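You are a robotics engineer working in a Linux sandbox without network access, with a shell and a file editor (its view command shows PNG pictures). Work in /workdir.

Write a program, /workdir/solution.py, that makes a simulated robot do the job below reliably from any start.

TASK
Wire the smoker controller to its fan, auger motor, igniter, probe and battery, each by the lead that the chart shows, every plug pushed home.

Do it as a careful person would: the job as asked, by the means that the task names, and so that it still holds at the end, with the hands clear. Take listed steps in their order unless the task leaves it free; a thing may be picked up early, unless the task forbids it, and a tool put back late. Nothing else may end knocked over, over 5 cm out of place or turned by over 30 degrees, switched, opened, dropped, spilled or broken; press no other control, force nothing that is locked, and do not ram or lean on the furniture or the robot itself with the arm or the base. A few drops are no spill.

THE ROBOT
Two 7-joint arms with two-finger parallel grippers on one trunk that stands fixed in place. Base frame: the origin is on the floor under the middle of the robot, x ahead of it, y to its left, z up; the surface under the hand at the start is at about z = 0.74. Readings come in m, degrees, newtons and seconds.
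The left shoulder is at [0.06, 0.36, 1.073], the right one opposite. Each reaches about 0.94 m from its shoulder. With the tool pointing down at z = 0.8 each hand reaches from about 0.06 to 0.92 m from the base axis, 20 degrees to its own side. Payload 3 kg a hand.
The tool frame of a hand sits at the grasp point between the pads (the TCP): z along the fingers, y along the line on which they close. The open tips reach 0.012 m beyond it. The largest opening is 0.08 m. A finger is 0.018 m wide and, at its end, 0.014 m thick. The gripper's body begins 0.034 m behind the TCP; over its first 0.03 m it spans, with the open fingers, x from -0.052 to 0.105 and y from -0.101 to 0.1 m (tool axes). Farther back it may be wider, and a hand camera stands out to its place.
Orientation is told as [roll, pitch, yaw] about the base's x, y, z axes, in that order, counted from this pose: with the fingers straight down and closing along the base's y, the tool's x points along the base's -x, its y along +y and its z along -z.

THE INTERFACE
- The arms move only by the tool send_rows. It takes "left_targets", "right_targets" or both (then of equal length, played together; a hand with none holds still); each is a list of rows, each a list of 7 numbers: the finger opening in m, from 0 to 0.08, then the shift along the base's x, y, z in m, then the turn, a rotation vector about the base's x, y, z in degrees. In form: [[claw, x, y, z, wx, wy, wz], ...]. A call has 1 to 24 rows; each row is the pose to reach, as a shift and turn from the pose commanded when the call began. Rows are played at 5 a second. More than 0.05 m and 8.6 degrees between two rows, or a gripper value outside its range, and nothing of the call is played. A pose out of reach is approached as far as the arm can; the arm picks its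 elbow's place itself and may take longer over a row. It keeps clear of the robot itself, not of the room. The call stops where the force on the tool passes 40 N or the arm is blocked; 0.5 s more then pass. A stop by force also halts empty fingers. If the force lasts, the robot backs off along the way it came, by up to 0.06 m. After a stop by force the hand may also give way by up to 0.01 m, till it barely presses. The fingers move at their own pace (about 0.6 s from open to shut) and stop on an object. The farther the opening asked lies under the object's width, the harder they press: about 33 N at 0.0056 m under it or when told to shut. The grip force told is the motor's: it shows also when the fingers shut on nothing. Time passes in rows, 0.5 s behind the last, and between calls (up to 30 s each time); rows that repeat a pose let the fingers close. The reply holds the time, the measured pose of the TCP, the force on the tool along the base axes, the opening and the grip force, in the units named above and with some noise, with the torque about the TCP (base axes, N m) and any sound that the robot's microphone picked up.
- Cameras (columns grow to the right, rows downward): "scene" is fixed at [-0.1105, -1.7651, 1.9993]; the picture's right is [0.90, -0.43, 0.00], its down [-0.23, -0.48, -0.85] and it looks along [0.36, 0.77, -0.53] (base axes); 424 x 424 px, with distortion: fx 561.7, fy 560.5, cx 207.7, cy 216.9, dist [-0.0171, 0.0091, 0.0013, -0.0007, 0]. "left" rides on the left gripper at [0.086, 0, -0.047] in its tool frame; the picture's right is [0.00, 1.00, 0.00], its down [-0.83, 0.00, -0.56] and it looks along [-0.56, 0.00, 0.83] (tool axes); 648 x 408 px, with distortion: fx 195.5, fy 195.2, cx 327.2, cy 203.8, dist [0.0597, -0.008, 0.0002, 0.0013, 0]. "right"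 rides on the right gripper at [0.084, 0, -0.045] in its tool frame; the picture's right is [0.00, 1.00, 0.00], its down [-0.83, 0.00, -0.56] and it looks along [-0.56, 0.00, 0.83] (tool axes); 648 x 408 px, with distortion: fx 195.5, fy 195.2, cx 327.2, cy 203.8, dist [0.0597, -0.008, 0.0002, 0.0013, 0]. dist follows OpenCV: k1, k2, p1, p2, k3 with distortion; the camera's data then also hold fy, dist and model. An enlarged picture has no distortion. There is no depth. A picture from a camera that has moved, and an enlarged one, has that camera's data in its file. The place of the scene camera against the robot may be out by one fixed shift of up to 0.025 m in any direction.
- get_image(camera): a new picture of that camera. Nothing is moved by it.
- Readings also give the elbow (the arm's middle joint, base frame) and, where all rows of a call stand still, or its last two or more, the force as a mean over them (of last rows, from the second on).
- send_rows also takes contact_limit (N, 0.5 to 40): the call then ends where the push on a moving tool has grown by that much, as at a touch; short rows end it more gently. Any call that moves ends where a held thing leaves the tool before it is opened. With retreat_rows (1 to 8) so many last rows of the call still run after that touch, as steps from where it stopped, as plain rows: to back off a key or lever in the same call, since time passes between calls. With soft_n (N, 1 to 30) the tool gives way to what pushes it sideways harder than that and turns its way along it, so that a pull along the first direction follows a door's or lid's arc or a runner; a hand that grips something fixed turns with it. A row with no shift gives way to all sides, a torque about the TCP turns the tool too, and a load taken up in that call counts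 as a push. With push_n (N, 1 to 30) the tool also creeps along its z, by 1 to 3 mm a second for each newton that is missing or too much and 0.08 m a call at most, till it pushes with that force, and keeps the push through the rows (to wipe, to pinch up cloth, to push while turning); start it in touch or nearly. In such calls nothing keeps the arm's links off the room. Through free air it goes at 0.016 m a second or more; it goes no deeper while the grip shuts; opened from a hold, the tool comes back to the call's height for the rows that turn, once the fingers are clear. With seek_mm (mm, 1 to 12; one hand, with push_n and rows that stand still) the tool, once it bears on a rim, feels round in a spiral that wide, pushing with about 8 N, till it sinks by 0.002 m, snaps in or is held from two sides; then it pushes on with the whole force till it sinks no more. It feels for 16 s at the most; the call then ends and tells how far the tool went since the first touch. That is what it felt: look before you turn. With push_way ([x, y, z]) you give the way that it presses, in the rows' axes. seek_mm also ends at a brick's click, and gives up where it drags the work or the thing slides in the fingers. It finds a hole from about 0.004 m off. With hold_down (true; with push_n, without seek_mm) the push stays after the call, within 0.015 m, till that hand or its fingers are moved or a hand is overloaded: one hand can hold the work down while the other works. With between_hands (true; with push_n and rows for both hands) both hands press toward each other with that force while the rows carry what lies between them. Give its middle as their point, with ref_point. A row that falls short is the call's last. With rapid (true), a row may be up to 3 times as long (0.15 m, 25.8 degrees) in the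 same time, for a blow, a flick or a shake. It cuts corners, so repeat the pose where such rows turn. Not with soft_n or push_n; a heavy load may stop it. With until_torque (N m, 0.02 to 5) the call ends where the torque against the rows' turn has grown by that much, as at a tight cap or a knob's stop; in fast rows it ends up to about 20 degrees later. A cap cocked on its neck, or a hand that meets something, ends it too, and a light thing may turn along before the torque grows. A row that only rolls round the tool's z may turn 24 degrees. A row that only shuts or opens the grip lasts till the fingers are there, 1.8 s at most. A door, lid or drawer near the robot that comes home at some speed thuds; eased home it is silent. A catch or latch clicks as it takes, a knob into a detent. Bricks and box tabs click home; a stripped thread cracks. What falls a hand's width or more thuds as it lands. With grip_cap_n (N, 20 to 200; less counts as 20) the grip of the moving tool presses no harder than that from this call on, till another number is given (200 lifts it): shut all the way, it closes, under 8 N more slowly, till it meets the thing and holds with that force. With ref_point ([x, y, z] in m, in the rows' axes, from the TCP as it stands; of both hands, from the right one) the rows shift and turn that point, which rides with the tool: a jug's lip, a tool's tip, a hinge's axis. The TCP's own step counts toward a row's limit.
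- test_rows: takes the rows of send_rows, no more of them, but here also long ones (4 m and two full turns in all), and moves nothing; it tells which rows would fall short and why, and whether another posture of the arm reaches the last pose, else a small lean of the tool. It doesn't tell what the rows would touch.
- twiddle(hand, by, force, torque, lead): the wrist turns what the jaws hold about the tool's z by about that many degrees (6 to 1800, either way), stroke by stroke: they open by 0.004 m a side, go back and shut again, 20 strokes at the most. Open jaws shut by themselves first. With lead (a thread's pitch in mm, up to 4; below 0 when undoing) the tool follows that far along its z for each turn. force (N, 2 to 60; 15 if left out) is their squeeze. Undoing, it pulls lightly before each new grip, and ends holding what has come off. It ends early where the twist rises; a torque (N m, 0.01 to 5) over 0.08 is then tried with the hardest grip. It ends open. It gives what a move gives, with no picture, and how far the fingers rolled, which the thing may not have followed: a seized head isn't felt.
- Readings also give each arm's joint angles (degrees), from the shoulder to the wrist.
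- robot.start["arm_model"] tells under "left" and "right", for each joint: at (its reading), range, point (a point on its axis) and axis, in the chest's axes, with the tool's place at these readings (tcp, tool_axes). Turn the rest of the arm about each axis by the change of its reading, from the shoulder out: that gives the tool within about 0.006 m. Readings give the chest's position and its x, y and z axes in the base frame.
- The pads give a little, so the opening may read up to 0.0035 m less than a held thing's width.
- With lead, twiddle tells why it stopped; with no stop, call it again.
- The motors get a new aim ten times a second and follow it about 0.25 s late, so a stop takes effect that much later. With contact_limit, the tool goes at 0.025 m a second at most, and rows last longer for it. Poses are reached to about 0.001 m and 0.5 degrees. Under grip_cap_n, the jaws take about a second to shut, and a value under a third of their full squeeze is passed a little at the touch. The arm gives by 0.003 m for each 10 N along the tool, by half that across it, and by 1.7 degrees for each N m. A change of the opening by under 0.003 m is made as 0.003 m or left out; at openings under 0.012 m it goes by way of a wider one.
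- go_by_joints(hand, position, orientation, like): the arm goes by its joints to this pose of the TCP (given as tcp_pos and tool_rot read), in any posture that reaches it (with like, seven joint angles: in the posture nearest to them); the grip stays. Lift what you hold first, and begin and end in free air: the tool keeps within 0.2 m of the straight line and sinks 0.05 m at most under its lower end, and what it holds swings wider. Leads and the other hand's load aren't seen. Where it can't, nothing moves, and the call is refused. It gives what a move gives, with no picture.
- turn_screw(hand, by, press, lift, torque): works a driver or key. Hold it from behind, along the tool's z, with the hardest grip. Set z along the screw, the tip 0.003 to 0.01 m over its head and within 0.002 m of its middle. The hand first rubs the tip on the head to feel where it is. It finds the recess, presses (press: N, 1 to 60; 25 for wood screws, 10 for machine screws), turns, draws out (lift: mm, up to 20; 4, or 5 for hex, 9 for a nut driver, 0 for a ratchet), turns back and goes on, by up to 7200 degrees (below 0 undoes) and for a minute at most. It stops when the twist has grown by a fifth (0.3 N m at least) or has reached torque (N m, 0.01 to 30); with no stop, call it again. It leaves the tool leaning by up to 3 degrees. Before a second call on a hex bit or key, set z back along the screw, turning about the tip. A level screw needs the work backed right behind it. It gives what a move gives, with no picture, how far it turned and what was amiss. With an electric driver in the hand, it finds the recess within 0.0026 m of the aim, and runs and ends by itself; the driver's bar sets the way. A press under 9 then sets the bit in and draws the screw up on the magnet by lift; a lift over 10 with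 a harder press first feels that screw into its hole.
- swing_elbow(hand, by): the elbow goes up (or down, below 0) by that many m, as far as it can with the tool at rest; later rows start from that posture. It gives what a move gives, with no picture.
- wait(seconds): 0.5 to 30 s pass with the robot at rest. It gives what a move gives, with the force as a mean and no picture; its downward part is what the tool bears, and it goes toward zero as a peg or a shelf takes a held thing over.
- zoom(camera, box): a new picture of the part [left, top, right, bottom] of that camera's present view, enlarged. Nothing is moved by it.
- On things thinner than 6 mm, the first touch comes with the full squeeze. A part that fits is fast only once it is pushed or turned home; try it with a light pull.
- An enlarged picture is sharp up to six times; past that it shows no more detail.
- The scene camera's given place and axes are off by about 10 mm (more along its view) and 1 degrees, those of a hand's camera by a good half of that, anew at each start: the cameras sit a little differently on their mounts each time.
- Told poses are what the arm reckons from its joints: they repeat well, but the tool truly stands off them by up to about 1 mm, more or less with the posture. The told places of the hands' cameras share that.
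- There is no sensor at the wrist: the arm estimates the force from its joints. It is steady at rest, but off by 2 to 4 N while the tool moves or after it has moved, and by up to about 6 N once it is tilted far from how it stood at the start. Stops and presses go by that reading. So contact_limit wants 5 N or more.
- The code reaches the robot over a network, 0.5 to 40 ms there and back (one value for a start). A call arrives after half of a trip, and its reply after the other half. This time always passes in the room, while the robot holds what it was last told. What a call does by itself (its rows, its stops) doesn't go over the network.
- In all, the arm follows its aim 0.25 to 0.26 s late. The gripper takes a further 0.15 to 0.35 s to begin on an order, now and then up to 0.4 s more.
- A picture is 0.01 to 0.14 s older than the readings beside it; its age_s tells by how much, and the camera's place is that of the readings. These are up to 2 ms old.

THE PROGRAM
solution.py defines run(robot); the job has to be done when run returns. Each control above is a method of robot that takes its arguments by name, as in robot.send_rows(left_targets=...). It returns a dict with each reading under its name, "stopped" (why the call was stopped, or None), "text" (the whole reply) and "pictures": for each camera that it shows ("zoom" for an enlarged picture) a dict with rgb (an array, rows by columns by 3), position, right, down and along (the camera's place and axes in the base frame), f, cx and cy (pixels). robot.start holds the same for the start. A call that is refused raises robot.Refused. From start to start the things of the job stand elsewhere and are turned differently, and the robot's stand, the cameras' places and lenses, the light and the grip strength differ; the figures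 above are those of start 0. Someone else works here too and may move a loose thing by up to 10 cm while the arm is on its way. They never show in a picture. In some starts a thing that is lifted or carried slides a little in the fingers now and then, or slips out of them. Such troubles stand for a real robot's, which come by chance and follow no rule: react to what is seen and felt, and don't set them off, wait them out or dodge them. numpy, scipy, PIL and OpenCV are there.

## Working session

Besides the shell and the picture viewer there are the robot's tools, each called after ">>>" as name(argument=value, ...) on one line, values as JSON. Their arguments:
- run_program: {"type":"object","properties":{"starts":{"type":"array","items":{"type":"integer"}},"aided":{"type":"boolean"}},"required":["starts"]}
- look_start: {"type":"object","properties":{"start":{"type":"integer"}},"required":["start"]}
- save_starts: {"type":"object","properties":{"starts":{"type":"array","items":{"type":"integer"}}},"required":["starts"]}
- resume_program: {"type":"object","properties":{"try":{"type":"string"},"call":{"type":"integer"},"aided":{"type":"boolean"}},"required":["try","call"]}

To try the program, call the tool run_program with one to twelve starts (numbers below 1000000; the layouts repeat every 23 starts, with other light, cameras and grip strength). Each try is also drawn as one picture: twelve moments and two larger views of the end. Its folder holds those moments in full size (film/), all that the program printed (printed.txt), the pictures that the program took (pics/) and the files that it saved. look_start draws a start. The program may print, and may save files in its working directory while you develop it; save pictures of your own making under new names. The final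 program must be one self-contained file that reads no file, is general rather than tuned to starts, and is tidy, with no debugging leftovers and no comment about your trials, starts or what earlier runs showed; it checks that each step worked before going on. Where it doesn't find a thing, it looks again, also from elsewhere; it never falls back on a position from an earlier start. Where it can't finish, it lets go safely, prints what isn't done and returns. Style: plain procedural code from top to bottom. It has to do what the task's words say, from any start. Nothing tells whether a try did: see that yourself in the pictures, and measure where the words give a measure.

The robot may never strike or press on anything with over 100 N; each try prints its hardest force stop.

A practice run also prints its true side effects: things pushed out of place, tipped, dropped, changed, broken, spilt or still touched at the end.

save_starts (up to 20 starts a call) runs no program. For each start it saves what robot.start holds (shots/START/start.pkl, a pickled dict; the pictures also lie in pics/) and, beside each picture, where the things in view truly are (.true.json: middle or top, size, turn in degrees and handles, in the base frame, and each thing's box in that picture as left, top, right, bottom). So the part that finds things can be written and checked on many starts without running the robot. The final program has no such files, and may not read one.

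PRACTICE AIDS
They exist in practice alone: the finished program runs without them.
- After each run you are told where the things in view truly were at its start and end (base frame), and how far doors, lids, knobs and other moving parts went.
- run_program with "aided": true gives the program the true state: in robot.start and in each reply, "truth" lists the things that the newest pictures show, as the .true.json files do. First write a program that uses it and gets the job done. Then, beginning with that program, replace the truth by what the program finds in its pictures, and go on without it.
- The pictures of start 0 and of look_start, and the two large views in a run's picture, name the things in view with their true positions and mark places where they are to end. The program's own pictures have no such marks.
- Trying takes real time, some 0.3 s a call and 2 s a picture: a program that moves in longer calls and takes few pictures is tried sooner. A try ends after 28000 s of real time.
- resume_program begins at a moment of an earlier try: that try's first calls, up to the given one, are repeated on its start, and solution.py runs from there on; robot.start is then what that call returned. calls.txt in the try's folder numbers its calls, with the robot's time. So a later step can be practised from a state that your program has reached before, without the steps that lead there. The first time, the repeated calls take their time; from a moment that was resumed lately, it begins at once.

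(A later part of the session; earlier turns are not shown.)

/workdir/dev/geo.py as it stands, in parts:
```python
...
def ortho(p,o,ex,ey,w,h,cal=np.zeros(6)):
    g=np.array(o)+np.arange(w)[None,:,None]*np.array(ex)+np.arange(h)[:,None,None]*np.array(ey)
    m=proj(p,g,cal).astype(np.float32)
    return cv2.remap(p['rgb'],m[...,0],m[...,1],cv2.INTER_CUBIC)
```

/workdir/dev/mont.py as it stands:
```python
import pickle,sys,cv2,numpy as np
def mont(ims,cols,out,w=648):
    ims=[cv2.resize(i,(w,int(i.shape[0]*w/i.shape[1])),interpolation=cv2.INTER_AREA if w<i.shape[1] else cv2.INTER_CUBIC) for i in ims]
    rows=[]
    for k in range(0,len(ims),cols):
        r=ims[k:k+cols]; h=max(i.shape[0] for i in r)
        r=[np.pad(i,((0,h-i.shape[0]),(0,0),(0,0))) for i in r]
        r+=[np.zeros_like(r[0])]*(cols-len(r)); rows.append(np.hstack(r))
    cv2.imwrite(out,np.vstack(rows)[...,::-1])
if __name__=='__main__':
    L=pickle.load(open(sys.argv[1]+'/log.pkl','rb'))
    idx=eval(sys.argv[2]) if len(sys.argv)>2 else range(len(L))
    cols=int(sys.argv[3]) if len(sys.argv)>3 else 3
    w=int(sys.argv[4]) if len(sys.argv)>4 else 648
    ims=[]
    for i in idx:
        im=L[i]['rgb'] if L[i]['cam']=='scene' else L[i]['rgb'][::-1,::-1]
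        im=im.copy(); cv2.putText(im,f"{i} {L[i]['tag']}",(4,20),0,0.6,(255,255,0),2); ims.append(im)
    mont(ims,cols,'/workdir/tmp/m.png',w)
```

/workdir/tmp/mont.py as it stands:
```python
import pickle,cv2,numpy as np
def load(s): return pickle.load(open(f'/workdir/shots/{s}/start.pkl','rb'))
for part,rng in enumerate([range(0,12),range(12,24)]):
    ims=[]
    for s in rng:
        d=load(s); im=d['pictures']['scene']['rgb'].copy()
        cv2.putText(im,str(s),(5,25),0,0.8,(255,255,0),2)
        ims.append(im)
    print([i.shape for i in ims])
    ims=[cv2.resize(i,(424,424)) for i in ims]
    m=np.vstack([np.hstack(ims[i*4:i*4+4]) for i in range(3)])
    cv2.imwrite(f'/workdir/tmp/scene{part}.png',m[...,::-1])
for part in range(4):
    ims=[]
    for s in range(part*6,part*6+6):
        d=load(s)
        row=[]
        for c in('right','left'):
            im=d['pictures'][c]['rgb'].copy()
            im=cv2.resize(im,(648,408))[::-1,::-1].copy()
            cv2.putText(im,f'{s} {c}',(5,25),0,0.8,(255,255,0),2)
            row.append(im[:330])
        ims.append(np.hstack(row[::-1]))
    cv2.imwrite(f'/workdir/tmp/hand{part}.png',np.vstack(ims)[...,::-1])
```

```bash
cd /workdir && cut -c1-330 runs/007_start0/printed.txt | sed 's/T \[[^]]*\]//'
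```

```text
above 3.8 [0.5716, 0.2388, 0.8147] [-0.1, -24.7, 61.2] F [1.8, -0.8, -0.9]  w 0.0239 0.0 []
STOP stopped in row 4 (left hand): the force on the tool changed by as much as was asked; the commanded pose now lies on the row's line, as far along as the tool got
touch 6.2 [0.5721, 0.2388, 0.7579] [-0.3, -25.1, 61.3] F [2.1, 1.2, 2.2]  w 0.0239 0.1 ["stopped in row 4 (left hand): the force on the tool changed by as much as was asked; the commanded pose now lies on the row's line, as far along as the tool got"]
down 7.1 [0.5711, 0.2389, 0.755] [-0.1, -25.1, 61.2] F [1.5, 1.2, 2.5]  w 0.0239 0.1 []
shut 8.4 [0.5707, 0.2389, 0.7549] [0.0, -25.2, 61.2] F [0.0, 1.5, 3.8]  w 0.0117 33.1 []
lift 10.3 [0.5707, 0.2389, 0.8345] [-0.1, -25.1, 61.2] F [1.1, 1.4, -1.3]  w 0.0117 33.0 []
--- plain (0, 0)
pre 15.9 [0.7558, -0.0077, 0.7945] [0.2, -24.7, -0.2] F [0.8, 0.1, 0.2]  w 0.012 33.2 []
STOP stopped in row 12 (left hand): the force on the tool changed by as much as was asked; the commanded pose now lies on the row's line, as far along as the tool got
in 18.9 [0.769, -0.0071, 0.7941] [0.4, -24.3, -0.2] F [-2.8, 1.6, -0.4]  w 0.0117 32.9 ['heard: snap', "stopped in row 12 (left hand): the force on the tool changed by as much as was asked; the commanded pose now lies on the row's line, as far along as the tool got"]
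wait 19.9 [0.7689, -0.0071, 0.794] [0.3, -24.5, -0.1] F [-2.2, 1.6, -1.5]  w 0.0117 33.1 []
pull 21.4 [0.7678, -0.0069, 0.7941] [0.1, -24.8, -0.1] F [11.6, -1.2, -3.4]  w 0.0117 32.3 []
out 22.9 [0.7496, -0.0078, 0.7948] [0.2, -24.7, -0.1] F [1.9, 0.9, -0.4]  w 0.0117 33.1 ['heard: pop']
--- plain (1, 0)
pre 24.0 [0.7574, -0.0071, 0.7962] [0.0, -25.2, 0.0] F [0.4, 0.7, -0.4]  w 0.0117 32.4 []
STOP stopped in row 12 (left hand): the force on the tool changed by as much as was asked; the commanded pose now lies on the row's line, as far along as the tool got
in 26.9 [0.7694, -0.0069, 0.7941] [0.1, -24.6, 0.0] F [1.0, 0.9, -3.8]  w 0.0117 32.9 ['heard: snap', "stopped in row 12 (left hand): the force on the tool changed by as much as was asked; the commanded pose now lies on the row's line, as far along as the tool got"]
wait 27.9 [0.7693, -0.0069, 0.794] [0.3, -25.0, 0.0] F [-0.8, 1.1, -4.8]  w 0.0117 32.5 []
pull 29.4 [0.7686, -0.0065, 0.7957] [0.0, -25.6, -0.1] F [12.7, -2.5, -6.2]  w 0.0117 33.2 []
out 31.0 [0.7497, -0.0074, 0.7969] [0.2, -25.5, -0.1] F [0.9, 0.9, -0.4]  w 0.0115 33.2 ['heard: pop']
--- plain (2, 0)
pre 32.1 [0.7557, -0.006, 0.7969] [-0.2, -25.0, -0.3] F [-3.2, 1.6, -0.7]  w 0.0115 32.9 []
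in 35.0 [0.7711, -0.007, 0.7956] [0.0, -24.3, -0.4] F [-23.4, 5.0, 1.4]  w 0.012 33.4 ['heard: snap']
wait 36.0 [0.7711, -0.007, 0.7956] [0.0, -24.3, -0.4] F [-23.4, 5.1, 1.3]  w 0.012 32.8 []
pull 37.5 [0.771, -0.007, 0.7956] [-0.2, -24.6, -0.3] F [-8.4, 1.3, -2.0]  w 0.012 32.9 []
out 39.0 [0.7656, -0.006, 0.7984] [-0.6, -25.9, -0.3] F [19.0, -4.7, -4.0]  w 0.0117 33.0 []
--- plain (-2, 0)
pre 40.1 [0.7653, -0.0069, 0.7979] [-0.3, -26.1, 0.5] F [-0.8, 3.0, 0.2]  w 0.0115 32.6 []
STOP stopped in row 12 (left hand): the force on the tool changed by as much as was asked; the commanded pose now lies on the row's line, as far along as the tool got
in 43.0 [0.7773, -0.007, 0.7958] [-0.1, -25.5, 0.3] F [-1.4, 2.4, 0.7]  w 0.0117 33.0 ["stopped in row 12 (left hand): the force on the tool changed by as much as was asked; the commanded pose now lies on the row's line, as far along as the tool got"]
wait 44.0 [0.7772, -0.007, 0.7958] [-0.2, -25.7, 0.5] F [0.9, 2.8, -1.1]  w 0.0117 33.3 []
pull 45.5 [0.7768, -0.0068, 0.7961] [-0.3, -26.2, 0.5] F [14.3, 0.2, -3.9]  w 0.0117 32.7 []
out 47.0 [0.7579, -0.0087, 0.7979] [-0.4, -26.0, 0.4] F [1.8, 0.0, -0.6]  w 0.0117 32.8 ['heard: pop']
--- plain (0, 2)
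pre 48.1 [0.757, -0.0104, 0.7995] [-0.1, -25.5, -0.2] F [2.0, 1.1, -1.0]  w 0.0117 32.9 []
in 51.1 [0.7724, -0.0108, 0.7956] [0.1, -24.6, -0.3] F [-21.1, 4.1, -0.3]  w 0.0117 32.6 []
wait 52.1 [0.7725, -0.0108, 0.7955] [0.1, -24.6, -0.4] F [-20.9, 3.9, -0.3]  w 0.0117 33.1 []
pull 53.6 [0.7726, -0.0105, 0.7978] [-0.1, -25.2, -0.4] F [-4.2, 0.3, -2.4]  w 0.0117 32.7 []
out 55.1 [0.7602, -0.0099, 0.7993] [-0.1, -25.6, -0.2] F [1.9, 0.1, -1.5]  w 0.0117 32.7 []
--- plain (0, -2)
pre 56.2 [0.7649, -0.0069, 0.7971] [-0.3, -25.9, 0.4] F [2.0, -0.4, -0.5]  w 0.0117 33.2 []
STOP stopped in row 12 (left hand): the force on the tool changed by as much as was asked; the commanded pose now lies on the row's line, as far along as the tool got
in 59.2 [0.7771, -0.007, 0.7949] [-0.1, -26.5, 0.4] F [1.4, 0.5, -1.7]  w 0.0117 32.9 ["stopped in row 12 (left hand): the force on the tool changed by as much as was asked; the commanded pose now lies on the row's line, as far along as the tool got"]
wait 60.2 [0.7771, -0.007, 0.7949] [-0.1, -26.5, 0.4] F [1.6, 0.8, -1.2]  w 0.0117 32.8 []
pull 61.7 [0.7719, -0.0069, 0.7947] [-0.1, -26.5, 0.4] F [0.5, -0.6, 0.1]  w 0.0117 32.9 []
out 63.2 [0.7574, -0.0073, 0.7937] [-0.1, -26.5, 0.4] F [2.3, 0.0, 0.0]  w 0.0117 32.9 []
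--- push (0, 0)
pre 64.3 [0.7569, -0.0079, 0.7949] [0.0, -25.1, -0.2] F [1.9, -0.8, -0.6]  w 0.0117 33.1 []
in 67.2 [0.7771, -0.0073, 0.7952] [0.2, -26.1, -0.2] F [-23.5, 7.6, 3.6]  w 0.0117 33.5 []
None
wait 68.2 [0.7772, -0.0072, 0.7954] [0.2, -26.0, -0.2] F [-23.6, 8.7, 4.5]  w 0.0117 32.6 []
pull 69.8 [0.7772, -0.0072, 0.7956] [0.2, -25.7, -0.3] F [-8.5, 4.1, 0.8]  w 0.0117 33.0 []
out 71.3 [0.7638, -0.008, 0.7948] [0.0, -25.1, -0.2] F [1.2, -1.5, -0.6]  w 0.0117 32.8 []
--- push (2, 0)
pre 72.4 [0.7636, -0.007, 0.7953] [0.0, -24.0, 0.3] F [0.8, -0.3, 0.0]  w 0.0117 32.7 []
in 73.6 [0.7742, -0.007, 0.7953] [0.0, -23.9, 0.3] F [0.6, -0.3, -0.1]  w 0.0117 33.1 ['stops so far: 1, the hardest at 40 N', 'stopped in row 4 (left hand): the force on the tool passed its limit at 40 N (the readings are from after the stop); the commanded pose is now the measured one']
stopped in row 4 (left hand): the force on the tool passed its limit at 40 N (the readings are from after the stop); the commanded pose is now the measured one
wait 74.6 [0.7742, -0.0069, 0.7953] [0.0, -23.9, 0.3] F [0.5, -0.2, -0.8]  w 0.0117 32.6 ['stops so far: 1, the hardest at 40 N']
pull 76.1 [0.7693, -0.0068, 0.7955] [0.0, -24.0, 0.3] F [1.7, 0.0, -0.6]  w 0.0117 33.3 ['stops so far: 1, the hardest at 40 N']
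out 77.6 [0.7542, -0.0065, 0.7957] [0.0, -24.0, 0.3] F [1.8, 0.7, -1.0]  w 0.0117 33.6 ['stops so far: 1, the hardest at 40 N']
--- seek (0, 0)
pre 78.7 [0.7567, -0.0078, 0.7955] [0.0, -25.1, -0.2] F [1.1, 0.5, -0.1]  w 0.0117 33.4 ['stops so far: 1, the hardest at 40 N']
in 93.7 [0.7778, -0.0066, 0.7981] [-1.2, -22.5, 0.5] F [1.3, -0.1, -0.9]  w 0.0117 32.9 ['the left tool went since the first touch: [0.0032, 0.0016, 0.0033]', 'stops so far: 1, the hardest at 40 N', 'stopped in row 3 (left hand): it sank and bears again, or is held from two sides; the commanded pose is now 
stopped in row 3 (left hand): it sank and bears again, or is held from two sides; the commanded pose is now the measured one
wait 94.7 [0.7778, -0.0066, 0.7981] [-1.2, -22.5, 0.5] F [0.8, 0.1, -0.5]  w 0.0117 33.1 ['stops so far: 1, the hardest at 40 N']
pull 96.2 [0.7727, -0.0059, 0.7981] [-1.3, -22.5, 0.5] F [2.3, 0.5, -0.4]  w 0.0117 32.6 ['stops so far: 1, the hardest at 40 N']
out 97.7 [0.7578, -0.0062, 0.7981] [-1.2, -22.5, 0.5] F [1.4, 0.4, 0.4]  w 0.0117 33.4 ['stops so far: 1, the hardest at 40 N']
--- seek (3, 0)
pre 98.8 [0.757, -0.0048, 0.7953] [0.0, -25.0, -0.1] F [1.7, 0.0, 1.2]  w 0.0117 33.2 ['stops so far: 1, the hardest at 40 N']
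in 110.9 [0.7776, -0.0066, 0.797] [-0.6, -23.8, 0.3] F [0.7, -0.8, 0.5]  w 0.0117 32.6 ['the left tool went since the first touch: [0.0034, -0.0008, 0.0013]', 'stops so far: 1, the hardest at 40 N', 'stopped in row 3 (left hand): it sank and bears again, or is held from two sides; the commanded pose is now 
stopped in row 3 (left hand): it sank and bears again, or is held from two sides; the commanded pose is now the measured one
wait 111.9 [0.7776, -0.0066, 0.797] [-0.6, -23.8, 0.3] F [1.6, -1.0, -0.4]  w 0.0117 32.7 ['stops so far: 1, the hardest at 40 N']
pull 113.4 [0.773, -0.0066, 0.7969] [-0.5, -23.8, 0.3] F [1.7, -0.2, -0.8]  w 0.0117 32.7 ['stops so far: 1, the hardest at 40 N']
out 115.0 [0.7581, -0.007, 0.7969] [-0.5, -23.8, 0.3] F [2.6, 0.2, 0.6]  w 0.0117 34.1 ['stops so far: 1, the hardest at 40 N']
--- seek (0, 3)
pre 116.1 [0.7573, -0.008, 0.7981] [-0.1, -24.8, 0.1] F [1.6, 0.6, -0.3]  w 0.0117 33.1 ['stops so far: 1, the hardest at 40 N']
in 134.6 [0.7775, -0.0071, 0.7981] [0.7, -23.0, -0.5] F [-4.1, -3.2, 0.1]  w 0.0115 33.1 ['the left tool went since the first touch: [0.0026, 0.001, 0.0008]', 'stops so far: 1, the hardest at 40 N']
None
wait 135.6 [0.7775, -0.0071, 0.7981] [0.7, -23.0, -0.5] F [-4.5, -3.3, 0.3]  w 0.0115 33.0 ['stops so far: 1, the hardest at 40 N']
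pull 137.1 [0.775, -0.0055, 0.7978] [0.6, -23.1, -0.4] F [1.0, -3.6, 0.9]  w 0.0117 33.1 ['stops so far: 1, the hardest at 40 N']
out 138.6 [0.7601, -0.0045, 0.7976] [0.8, -23.1, -0.3] F [2.1, 0.5, -0.2]  w 0.0117 32.9 ['stops so far: 1, the hardest at 40 N']
--- seek (-2, -3)
pre 139.7 [0.7596, -0.0074, 0.7922] [-0.2, -24.9, 0.6] F [2.2, -0.1, 0.3]  w 0.0117 32.5 ['stops so far: 1, the hardest at 40 N']
in 154.0 [0.7774, -0.0066, 0.7969] [-0.2, -24.1, 0.0] F [1.3, 0.4, -0.8]  w 0.0117 32.6 ['the left tool went since the first touch: [0.004, 0.0008, 0.0028]', 'stops so far: 1, the hardest at 40 N', 'stopped in row 3 (left hand): it sank and bears again, or is held from two sides; the commanded pose is now t
stopped in row 3 (left hand): it sank and bears again, or is held from two sides; the commanded pose is now the measured one
wait 155.1 [0.7774, -0.0066, 0.7969] [-0.2, -24.1, -0.1] F [2.1, 0.4, -1.5]  w 0.0117 32.6 ['stops so far: 1, the hardest at 40 N']
pull 156.6 [0.7729, -0.0065, 0.7966] [-0.2, -24.1, 0.0] F [3.3, 0.5, -0.9]  w 0.0117 33.5 ['stops so far: 1, the hardest at 40 N']
out 158.1 [0.758, -0.006, 0.7963] [-0.2, -24.1, 0.0] F [2.4, 0.9, -0.8]  w 0.0117 33.1 ['stops so far: 1, the hardest at 40 N']
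real 280.6806969642639
```

```bash
cd /workdir && python3 dev/mont.py runs/007_start0 "range(12)" 4 400
```

```text
(no output)
```

View /workdir/tmp/m.png

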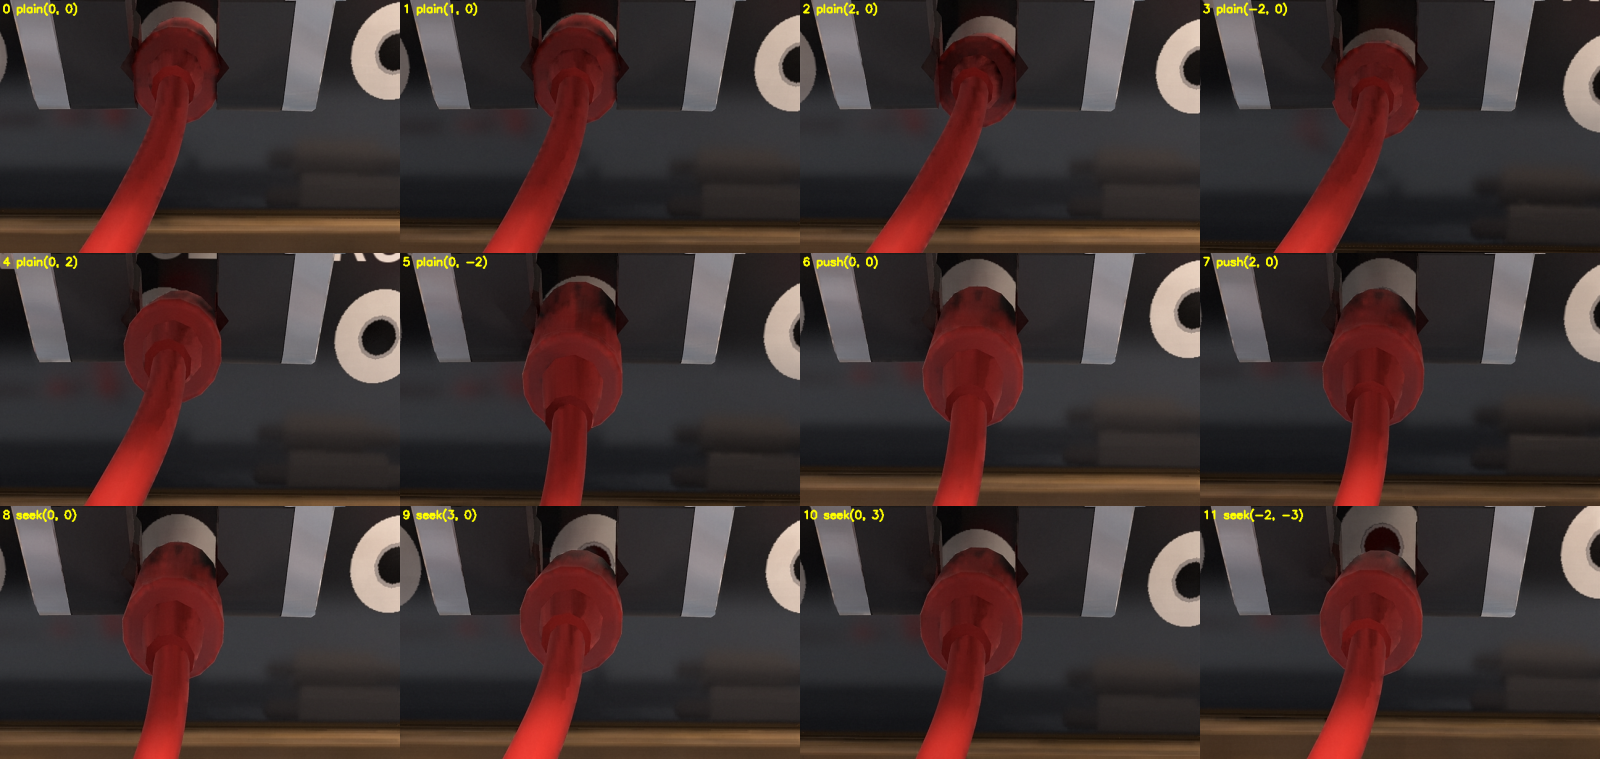

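```bash
cd /workdir
cat > tmp/c.py <<'E'
import sys; sys.path.insert(0,'dev')
from geo import *
ims=[]
for s in range(23):
    d=pickle.load(open(f'shots/{s}/start.pkl','rb'))
    sc=0.003
    o=[ortho(d['pictures'][h],[0.92,0.85,0.745],[0,-sc,0],[-sc,0,0],560,160) for h in('left','right')]
    im=np.hstack([o[0][:,:280],o[1][:,280:]])
    im=np.clip(im*(130/np.median(im[60:120,100:460].mean(2))),0,255).astype(np.uint8)
    for x in (0.5,0.6,0.7,0.8): v=int((0.92-x)/sc); im[v,::4]=(255,255,0)
    for y in (-0.6,-0.3,0,0.3,0.6): u=int((0.85-y)/sc); im[::4,u]=(255,255,0)
    cv2.putText(im,str(s),(5,25),0,0.8,(255,255,0),2); ims.append(im)
ims.append(ims[0]*0)
cv2.imwrite('tmp/m.png',np.vstack([np.hstack(ims[i*3:i*3+3]) for i in range(8)])[...,::-1])
E
python3 tmp/c.py
```

```text
(no output)
```

View /workdir/tmp/m.png

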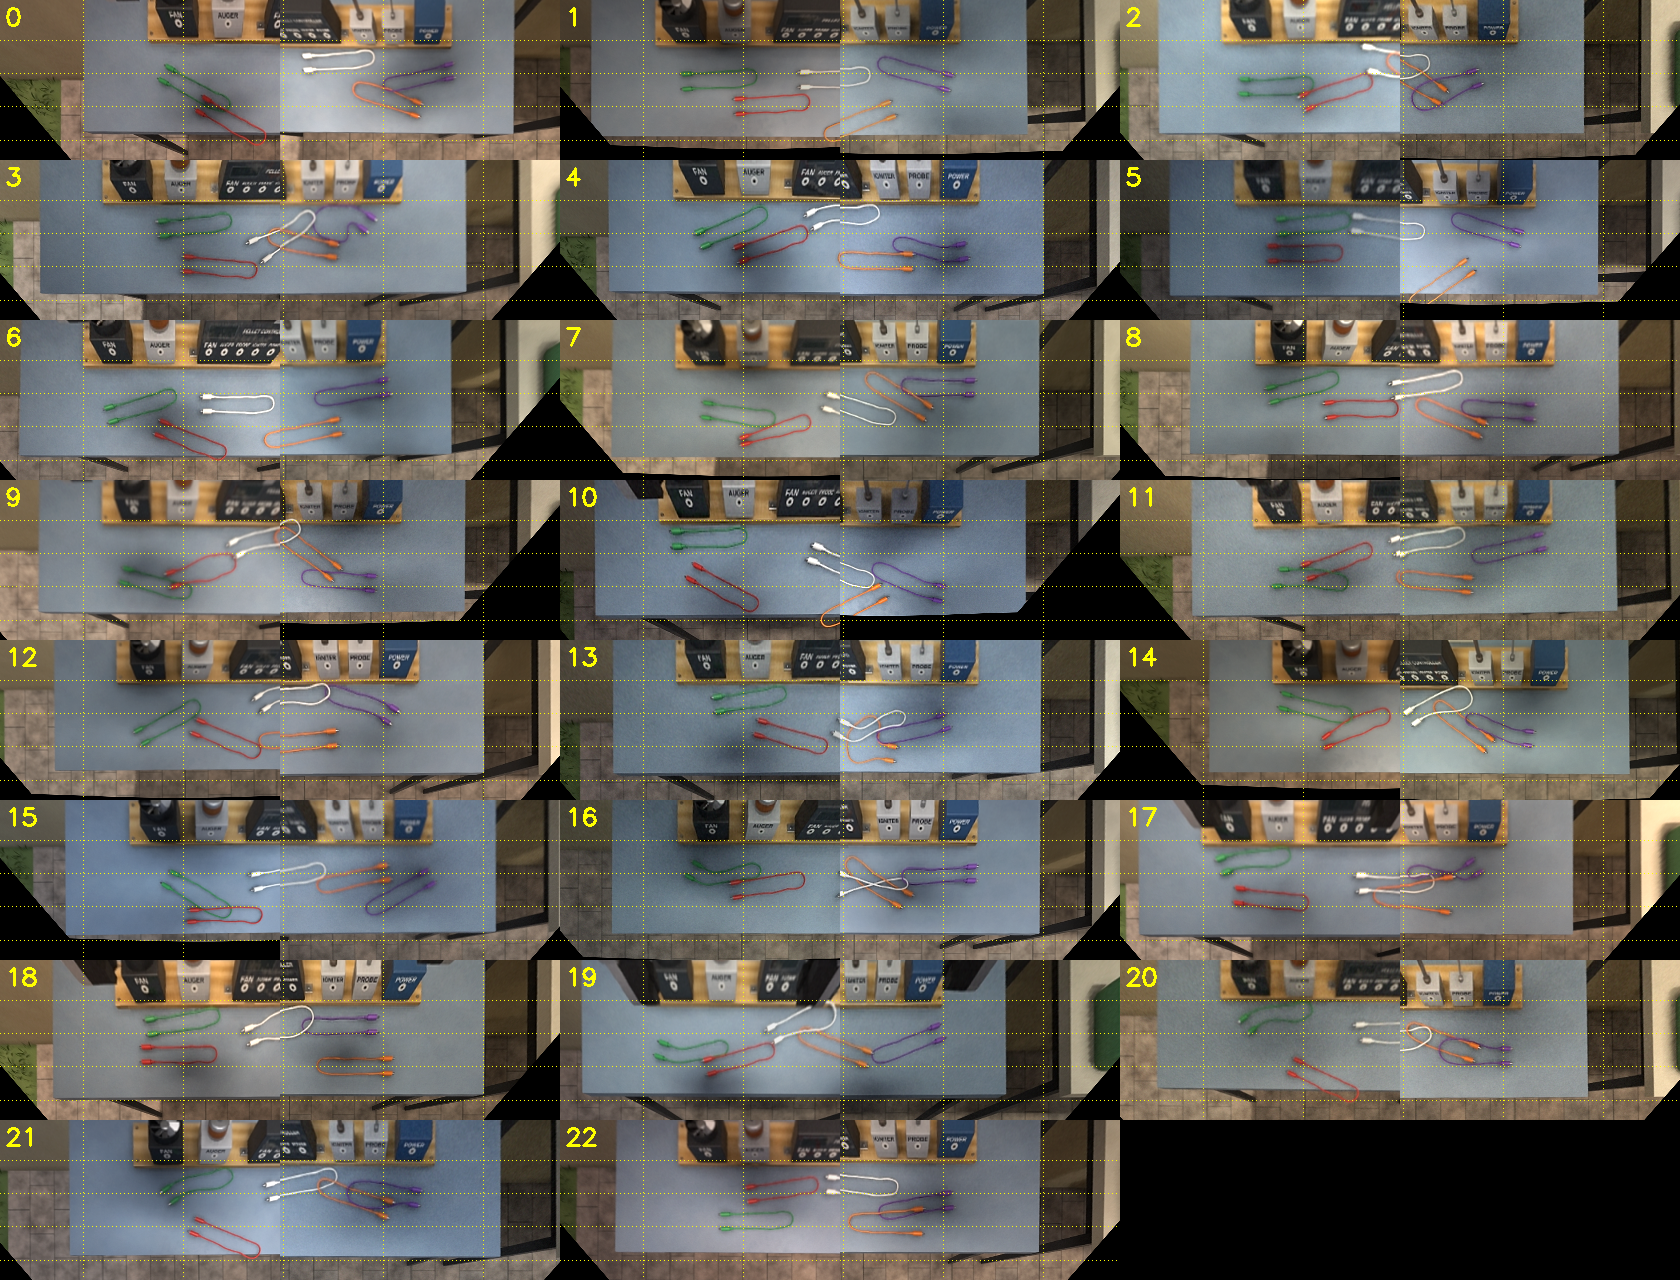

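```bash
cd /workdir && df -h . | tail -1 && mkdir -p src && cat > src/a_base.py <<'E'
"""Wire the smoker controller to its five devices with the leads that the chart names."""

from itertools import combinations
from types import SimpleNamespace

import cv2
import numpy as np
from scipy import ndimage
from scipy.optimize import least_squares, linear_sum_assignment
from scipy.spatial.transform import Rotation

HANDS = ("left", "right")
SIDE = {"left": 1.0, "right": -1.0}
UP = np.array([0.0, 0.0, 1.0])
TOOL_DOWN = np.diag([-1.0, 1.0, -1.0])
ROW_SHIFT, ROW_TURN = 0.048, 8.3

# Sizes of the things, in m.
TABLE_GUESS = 0.74
SOCKET_HEIGHT = 0.0473
SOCKET_PITCH = 0.042
HOLE_RADIUS, RING_RADIUS = 0.0033, 0.0083


class CannotFinish(Exception):
    """The job cannot be taken any further."""


# ---------------------------------------------------------------- geometry

def unit(v):
    return v / np.linalg.norm(v, axis=-1, keepdims=True)


def wrap(degrees):
    return (degrees + 180.0) % 360.0 - 180.0


def direction(heading, tilt=0.0):
    h, t = np.radians(heading), np.radians(tilt)
    return np.array([np.cos(h) * np.cos(t), np.sin(h) * np.cos(t), np.sin(t)])


def heading_of(v):
    return np.degrees(np.arctan2(v[1], v[0]))


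def tool_axes(heading, lean, roll=0.0):
    """Fingers down, leaning towards the heading, the camera on the side facing away from it."""
    return Rotation.from_euler("ZXY", [heading, roll, -lean], degrees=True).as_matrix() @ TOOL_DOWN


def pose(position, heading, lean, roll=0.0):
    return np.r_[position, heading, lean, roll].astype(float)


def turn_between(start, end):
    return Rotation.from_matrix(end @ start.T).as_rotvec(degrees=True)


# ---------------------------------------------------------------- moving

def call(job, control, **arguments):
    """Run one control of the robot and keep its readings and the sounds it heard."""
    reply = getattr(job.robot, control)(**arguments)
    job.reading = reply
    job.heard += [line for line in reply["text"].splitlines() if line.startswith("heard")]
    return reply


def measured_pose(job, hand):
    """Position, heading, lean and roll of a tool; the heading is counted on past half a turn."""
    turn = Rotation.from_euler("xyz", job.reading[hand + "_tool_rot"], degrees=True)
    heading, roll, pitch = turn.as_euler("ZXY", degrees=True)
    known = job.aim[hand][3] if hand in job.aim else 0.0
    return pose(job.reading[hand + "_tcp_pos"], known + wrap(heading - known), -pitch, roll)


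def steps_through(start, waypoints, speed):
    """Poses through the waypoints, no farther apart than a row may be."""
    steps = []
    for end in waypoints:
        turn = np.linalg.norm(end[3:] - start[3:]) * 1.03
        count = max(np.linalg.norm(end[:3] - start[:3]) / speed, turn / ROW_TURN, 1.0)
        count = int(np.ceil(count - 1e-6))
        steps += [start + (end - start) * (k + 1) / count for k in range(count)]
        start = end
    return steps


def rows_for(start, steps, opening):
    axes = tool_axes(*start[3:])
    return [[float(opening), *(step[:3] - start[:3]).tolist(),
             *turn_between(axes, tool_axes(*step[3:])).tolist()] for step in steps]


def move(job, paths, speed=ROW_SHIFT, settle=0, **options):
    """Take each named hand through its waypoints, all at once. Tells whether nothing stopped them."""
    steps = {hand: steps_through(job.aim[hand], path, speed) for hand, path in paths.items()}
    count = max(len(s) for s in steps.values()) + settle
    steps = {hand: s + [s[-1]] * (count - len(s)) for hand, s in steps.items()}
    for first in range(0, count, 20):
        part = {hand: s[first:first + 20] for hand, s in steps.items()}
        rows = {hand + "_targets": rows_for(job.aim[hand], s, job.opening[hand]) for hand, s in part.items()}
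        if call(job, "send_rows", **rows, **options)["stopped"]:
            job.aim.update({hand: measured_pose(job, hand) for hand in part})
            return False
        job.aim.update({hand: s[-1] for hand, s in part.items()})
    return True


# ---------------------------------------------------------------- cameras

def camera_axes(picture):
    return Rotation.from_matrix(np.column_stack([picture[k] for k in ("right", "down", "along")])).as_matrix()


def read_mount(start, hand):
    """The told place of a hand's camera in its tool frame, and its lens."""
    picture = start["pictures"][hand]
    tool = Rotation.from_euler("xyz", start[hand + "_tool_rot"], degrees=True).as_matrix() @ TOOL_DOWN
    return SimpleNamespace(origin=tool.T @ (np.array(picture["position"]) - start[hand + "_tcp_pos"]),
                           axes=tool.T @ camera_axes(picture), lens=picture, error=np.zeros(6))


def place_camera(view, error):
    """Set a view's camera to its told place, corrected by the error of the mount."""
    view.origin = view.told_origin + view.told_axes @ error[:3]
    view.axes = view.told_axes @ Rotation.from_rotvec(error[3:]).as_matrix()


def zoom_box(job, hand, points):
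    """The part of a hand camera's present picture that holds the points."""
    mount, now = job.mount[hand], measured_pose(job, hand)
    lens, tool = mount.lens, tool_axes(*now[3:])
    camera = SimpleNamespace(told_origin=now[:3] + tool @ mount.origin, told_axes=tool @ mount.axes)
    place_camera(camera, mount.error)
    seen = (points - camera.origin) @ camera.axes
    flat = seen[:, :2] / np.maximum(seen[:, 2:], 0.01)
    square = np.minimum((flat ** 2).sum(axis=1, keepdims=True), 4.0)
    k1, k2 = lens.get("dist", (0.0, 0.0))[:2]
    pixels = flat * (1 + k1 * square + k2 * square ** 2) * lens["f"] + [lens["cx"], lens["cy"]]
    size = np.array(lens["rgb"].shape[1::-1])
    low = np.clip(np.floor(pixels.min(axis=0)), 0, size - 40)
    high = np.clip(np.ceil(pixels.max(axis=0)), low + 40, size)
    return [int(v) for v in (*low, *high)]


def look(job, hand, points):
    """An enlarged picture of the points from a hand's camera."""
    picture = job.robot.zoom(camera=hand, box=zoom_box(job, hand, np.asarray(points)))["pictures"]["zoom"]
    view = SimpleNamespace(hand=hand, rgb=np.asarray(picture["rgb"]), focal=picture["f"],
                           centre=np.array([picture["cx"], picture["cy"]]) - 0.5,
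                           told_origin=np.array(picture["position"]), told_axes=camera_axes(picture))
    place_camera(view, job.mount[hand].error)
    return view


def corners(middle, *halves):
    """The corners of the box that reaches from the middle by each half edge, both ways."""
    points = np.array([middle], float)
    for half in halves:
        points = np.vstack([points - half, points + half])
    return points


def project(view, points):
    seen = (points - view.origin) @ view.axes
    return seen[..., :2] / np.maximum(seen[..., 2:], 1e-3) * view.focal + view.centre


def rays(view, pixels):
    flat = (np.asarray(pixels, float) - view.centre) / view.focal
    return unit(np.concatenate([flat, np.ones_like(flat[..., :1])], axis=-1) @ view.axes.T)


def on_plane(view, pixels, point, normal):
    way = rays(view, pixels)
    return view.origin + way * ((point - view.origin) @ normal / (way @ normal))[..., None]


def resample(view, points, image=None):
    """What a view shows at a grid of points, and where it shows anything."""
    image = view.rgb if image is None else image
    pixels = project(view, points).astype(np.float32)
    inside = ((pixels >= 0) & (pixels <= np.array(image.shape[1::-1]) - 1)).all(axis=-1)
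    return cv2.remap(image, pixels[..., 0], pixels[..., 1], cv2.INTER_LINEAR,
                     borderMode=cv2.BORDER_REPLICATE), inside


def grid(corner, across, down, width, height):
    return corner + np.arange(width)[None, :, None] * across + np.arange(height)[:, None, None] * down


E
cat > src/b_panel.py <<'E'
# ---------------------------------------------------------------- the sockets

def find_rings(view, middle, left, reach, height, step=0.0005, least=0.8):
    """Pixels of the socket rings on the upright plane through middle that runs along left."""
    corner = middle + left * reach + UP * height
    plane = grid(corner, -left * step, -UP * step, int(2 * reach / step), int(2 * height / step))
    image, inside = resample(view, plane)
    grey = image.astype(np.float32).mean(axis=2)
    half = int(np.ceil(RING_RADIUS / step))
    radius = np.hypot(*np.mgrid[-half:half + 1, -half:half + 1]) * step
    window = (radius < RING_RADIUS - 0.0015).astype(np.float32)
    window /= window.sum()
    pattern = np.clip((radius - HOLE_RADIUS) / 0.0016 + 0.5, 0, 1)
    pattern -= (pattern * window).sum()
    pattern = (pattern * window / np.sqrt((pattern ** 2 * window).sum())).astype(np.float32)
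    mean = cv2.filter2D(grey, -1, window)
    spread = np.sqrt(np.maximum(cv2.filter2D(grey * grey, -1, window) - mean * mean, 0) + (0.04 * mean + 1) ** 2)
    score = cv2.filter2D(grey, -1, pattern) / spread
    score[~ndimage.minimum_filter(inside, 2 * half + 1, mode="constant")] = 0
    found = []
    for row, column in np.argwhere((score > least) & (score == ndimage.maximum_filter(score, 2 * half))):
        right, down = ((a - c) / (2 * (a - 2 * b + c)) for a, b, c in
                       (score[row, column - 1:column + 2], score[row - 1:row + 2, column]))
        found.append(plane[row, column] - (left * right + UP * down) * step)
    return project(view, np.array(found).reshape(-1, 3))


def row_of_five(view, pixels, height):
    """The five evenly spaced rings of the controller, from left to right, or None."""
    points = on_plane(view, pixels, UP * height, UP)
    best, best_error = None, 0.004
    for i, j in combinations(np.argsort(-points[:, 1]), 2):
        span = points[j] - points[i]
        if abs(np.linalg.norm(span) / (4 * SOCKET_PITCH) - 1) < 0.12 and abs(span[0]) < 0.5 * abs(span[1]):
            gaps = np.linalg.norm(points[i] + np.outer(np.linspace(0, 1, 5), span) - points[:, None], axis=2)
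            if gaps.min(axis=0).max() < best_error:
                best, best_error = pixels[gaps.argmin(axis=0)], gaps.min(axis=0).max()
    return best


def set_panel(job, sockets):
    """The panel's frame from its sockets, of which the controller's are the first five."""
    left = np.linalg.svd(sockets[:, :2] - sockets[:, :2].mean(axis=0))[2][0]
    job.left = np.r_[left * np.sign(left[1]), 0.0]
    job.inward = np.cross(job.left, UP)
    job.ahead = heading_of(job.inward)
    job.middle = sockets[:5].mean(axis=0)
    job.table = job.middle[2] - SOCKET_HEIGHT
    job.sockets = sockets


def on_panel(job, out, left, up):
    """The point that lies so far in front of, to the left of and above the controller's middle socket."""
    return job.middle - out * job.inward + left * job.left + up * UP


def find_controller(job):
    """Look along the table, from several places if need be, for the controller's row of sockets."""
    height = TABLE_GUESS + SOCKET_HEIGHT
    across = np.array([0.0, 1.0, 0.0])
    for x, y, z in ((0.62, 0.0, 1.02), (0.58, 0.12, 0.96), (0.58, -0.12, 0.96), (0.50, 0.0, 1.0)):
        move(job, {hand: [pose([x, y + 0.22 * SIDE[hand], z], 0, 35)] for hand in HANDS}, settle=1)
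        for offset in (0.04, 0.2, -0.12):
            for hand in HANDS:
                middle = np.array([x + 0.18, y + offset * SIDE[hand], height])
                view = look(job, hand, corners(middle, across * 0.21, UP * 0.08))
                row = row_of_five(view, find_rings(view, middle, across, 0.3, 0.1, 0.0008, 0.7), height)
                if row is not None:
                    set_panel(job, on_plane(view, row, UP * height, UP))
                    return
    raise CannotFinish("the controller was not found")


def adjust(job, sightings, sockets):
    """Fit the sockets' places and both cameras' mounts to sightings (view, socket numbers, pixels)."""
    def misses(values):
        points, errors = values[12:].reshape(-1, 3), dict(zip(HANDS, values[:12].reshape(2, 6)))
        parts = [values[:12] * 0.01, (points - sockets).ravel() * 0.002,
                 (points[:, 2] - points[:5, 2].mean()) * 0.1]
        for view, numbers, pixels in sightings:
            place_camera(view, errors[view.hand])
            scale = np.linalg.norm(points[numbers] - view.origin, axis=1, keepdims=True) / view.focal
            parts.append(((project(view, points[numbers]) - pixels) * scale).ravel())
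        return np.concatenate(parts) * 1000

    guess = np.r_[job.mount["left"].error, job.mount["right"].error, sockets.ravel()]
    values = least_squares(misses, guess, loss="soft_l1", f_scale=0.3, x_scale=0.01).x
    for hand, error in zip(HANDS, values[:12].reshape(2, 6)):
        job.mount[hand].error = error
    set_panel(job, values[12:].reshape(-1, 3))
    return np.percentile(np.abs(misses(values)[12 + 4 * len(sockets):]), 90) / 1000


def device_sockets(job, rings):
    """Places in the controller's row, besides its own sockets, where several views show a ring."""
    points = np.vstack([on_plane(view, pixels, job.middle, job.inward) for view, pixels in rings])
    points = points[(np.abs(points[:, 2] - job.middle[2]) < 0.005)
                    & (np.abs((points - job.middle) @ job.left) > 2.6 * SOCKET_PITCH)]
    points = points[np.argsort(-points @ job.left)]
    groups = np.split(points, np.flatnonzero(-np.diff(points @ job.left) > 0.02) + 1)
    return np.array([np.median(group, axis=0) for group in groups if len(group) >= 2]).reshape(-1, 3)


def calibrate(job):
    """See the sockets from differently turned hands; that gives their places and the cameras' mounts."""
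    stations = [(0.14, 0.22, 0.13, 25, 30, 0), (0.11, 0.21, 0.12, 30, 5, 0), (0.10, 0.21, 0.11, 0, 10, 22),
                (0.09, 0.23, 0.08, -15, 30, 0), (0.13, 0.22, 0.11, 20, 28, -22)]
    rings = []
    for extra in (0.0, 0.03, -0.02):
        for out, aside, up, turn, lean, roll in stations:
            move(job, {hand: [pose(on_panel(job, out + abs(extra), (aside + extra) * side, up),
                                   job.ahead - turn * side, lean, roll * side)]
                       for hand, side in SIDE.items()}, settle=1)
            for hand, side in SIDE.items():
                for aside, reach in ((0.0, 0.12), (0.3 * side, 0.18)):
                    middle = on_panel(job, 0, aside, 0)
                    view = look(job, hand, corners(middle, job.left * reach, UP * 0.045))
                    rings.append((view, find_rings(view, middle, job.left, reach + 0.04, 0.04)))
        rows = [(view, row_of_five(view, pixels, job.middle[2])) for view, pixels in rings]
        rows = [(view, np.arange(5), row) for view, row in rows if row is not None]
        if min(sum(view.hand == hand for view, _, _ in rows) for hand in HANDS) < 2:
            continue
        adjust(job, rows, job.sockets[:5])
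        for view, _ in rings:
            place_camera(view, job.mount[view.hand].error)
        sockets = np.vstack([job.sockets[:5], device_sockets(job, rings)])
        sightings = []
        for view, pixels in rings:
            gaps = np.linalg.norm(on_plane(view, pixels, job.middle, job.inward)[:, None] - sockets, axis=2)
            near, numbers = np.nonzero(gaps < 0.006)
            sightings.append((view, numbers, pixels[near]))
        if len(sockets) == 10 and adjust(job, sightings, sockets) < 0.001:
            return [view for view, _ in rings]
    raise CannotFinish("the ten sockets were not found")


E
cat > dev/log.py <<'E'


# ======== dev logging
import pickle, os, time
_look = look
LOG = []
def look(job, hand, points):
    view = _look(job, hand, points)
    import inspect
    view.tag = inspect.stack()[1].function
    view.index = len(LOG)
    view.t = job.reading['t']
    os.makedirs('v', exist_ok=True)
    cv2.imwrite('v/%03d.png' % view.index, view.rgb[..., ::-1])
    LOG.append({k: v for k, v in vars(view).items() if k != 'rgb'} | {'aim': job.aim[hand].copy(), 'width': job.reading[hand + '_width']})
    pickle.dump((LOG, {k: v for k, v in vars(job).items() if k not in ('robot', 'reading', 'mount', 'map')},
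                 {h: {k: (v if k != 'lens' else {a: b for a, b in v.items() if a != 'rgb'}) for k, v in vars(m).items()} for h, m in job.mount.items()}), open('log.pkl', 'wb'))
    return view
E
cat > dev/x5.py <<'E'
def run(robot):
    t0=time.time()
    np.set_printoptions(precision=4,suppress=True,linewidth=200)
    job = SimpleNamespace(robot=robot, reading=robot.start, heard=[], aim={}, opening={hand: 0.08 for hand in HANDS},
                          mount={hand: read_mount(robot.start, hand) for hand in HANDS})
    job.aim = {hand: measured_pose(job, hand) for hand in HANDS}
    find_controller(job)
    print('first',job.middle,job.ahead)
    for hand in HANDS:
        look(job,hand,corners(on_panel(job,-0.27,-0.04,0.1),job.left*0.3,UP*0.17))
    calibrate(job)
    print('mid',job.middle,job.ahead,'left',(job.sockets-job.middle)@job.left,'in',(job.sockets-job.middle)@job.inward,'z',job.sockets[:,2])
    print({h:m.error for h,m in job.mount.items()})
    move(job,{h:[pose(on_panel(job,0.09,0.25*s,0.19),job.ahead,-20)] for h,s in SIDE.items()},settle=1)
    for h,s in SIDE.items():
        for a in (0.13,0.42):
            look(job,h,corners(on_panel(job,0.15,a*s,-SOCKET_HEIGHT),job.left*0.17,job.inward*0.16))
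    print(job.reading['t'],[measured_pose(job,h)-job.aim[h] for h in HANDS],'real',time.time()-t0,time.strftime('%X'))
E
cat src/a_base.py src/b_panel.py dev/log.py dev/x5.py > solution.py
```

```text
/dev/vda        252G  1.6G   80G   2% /
```

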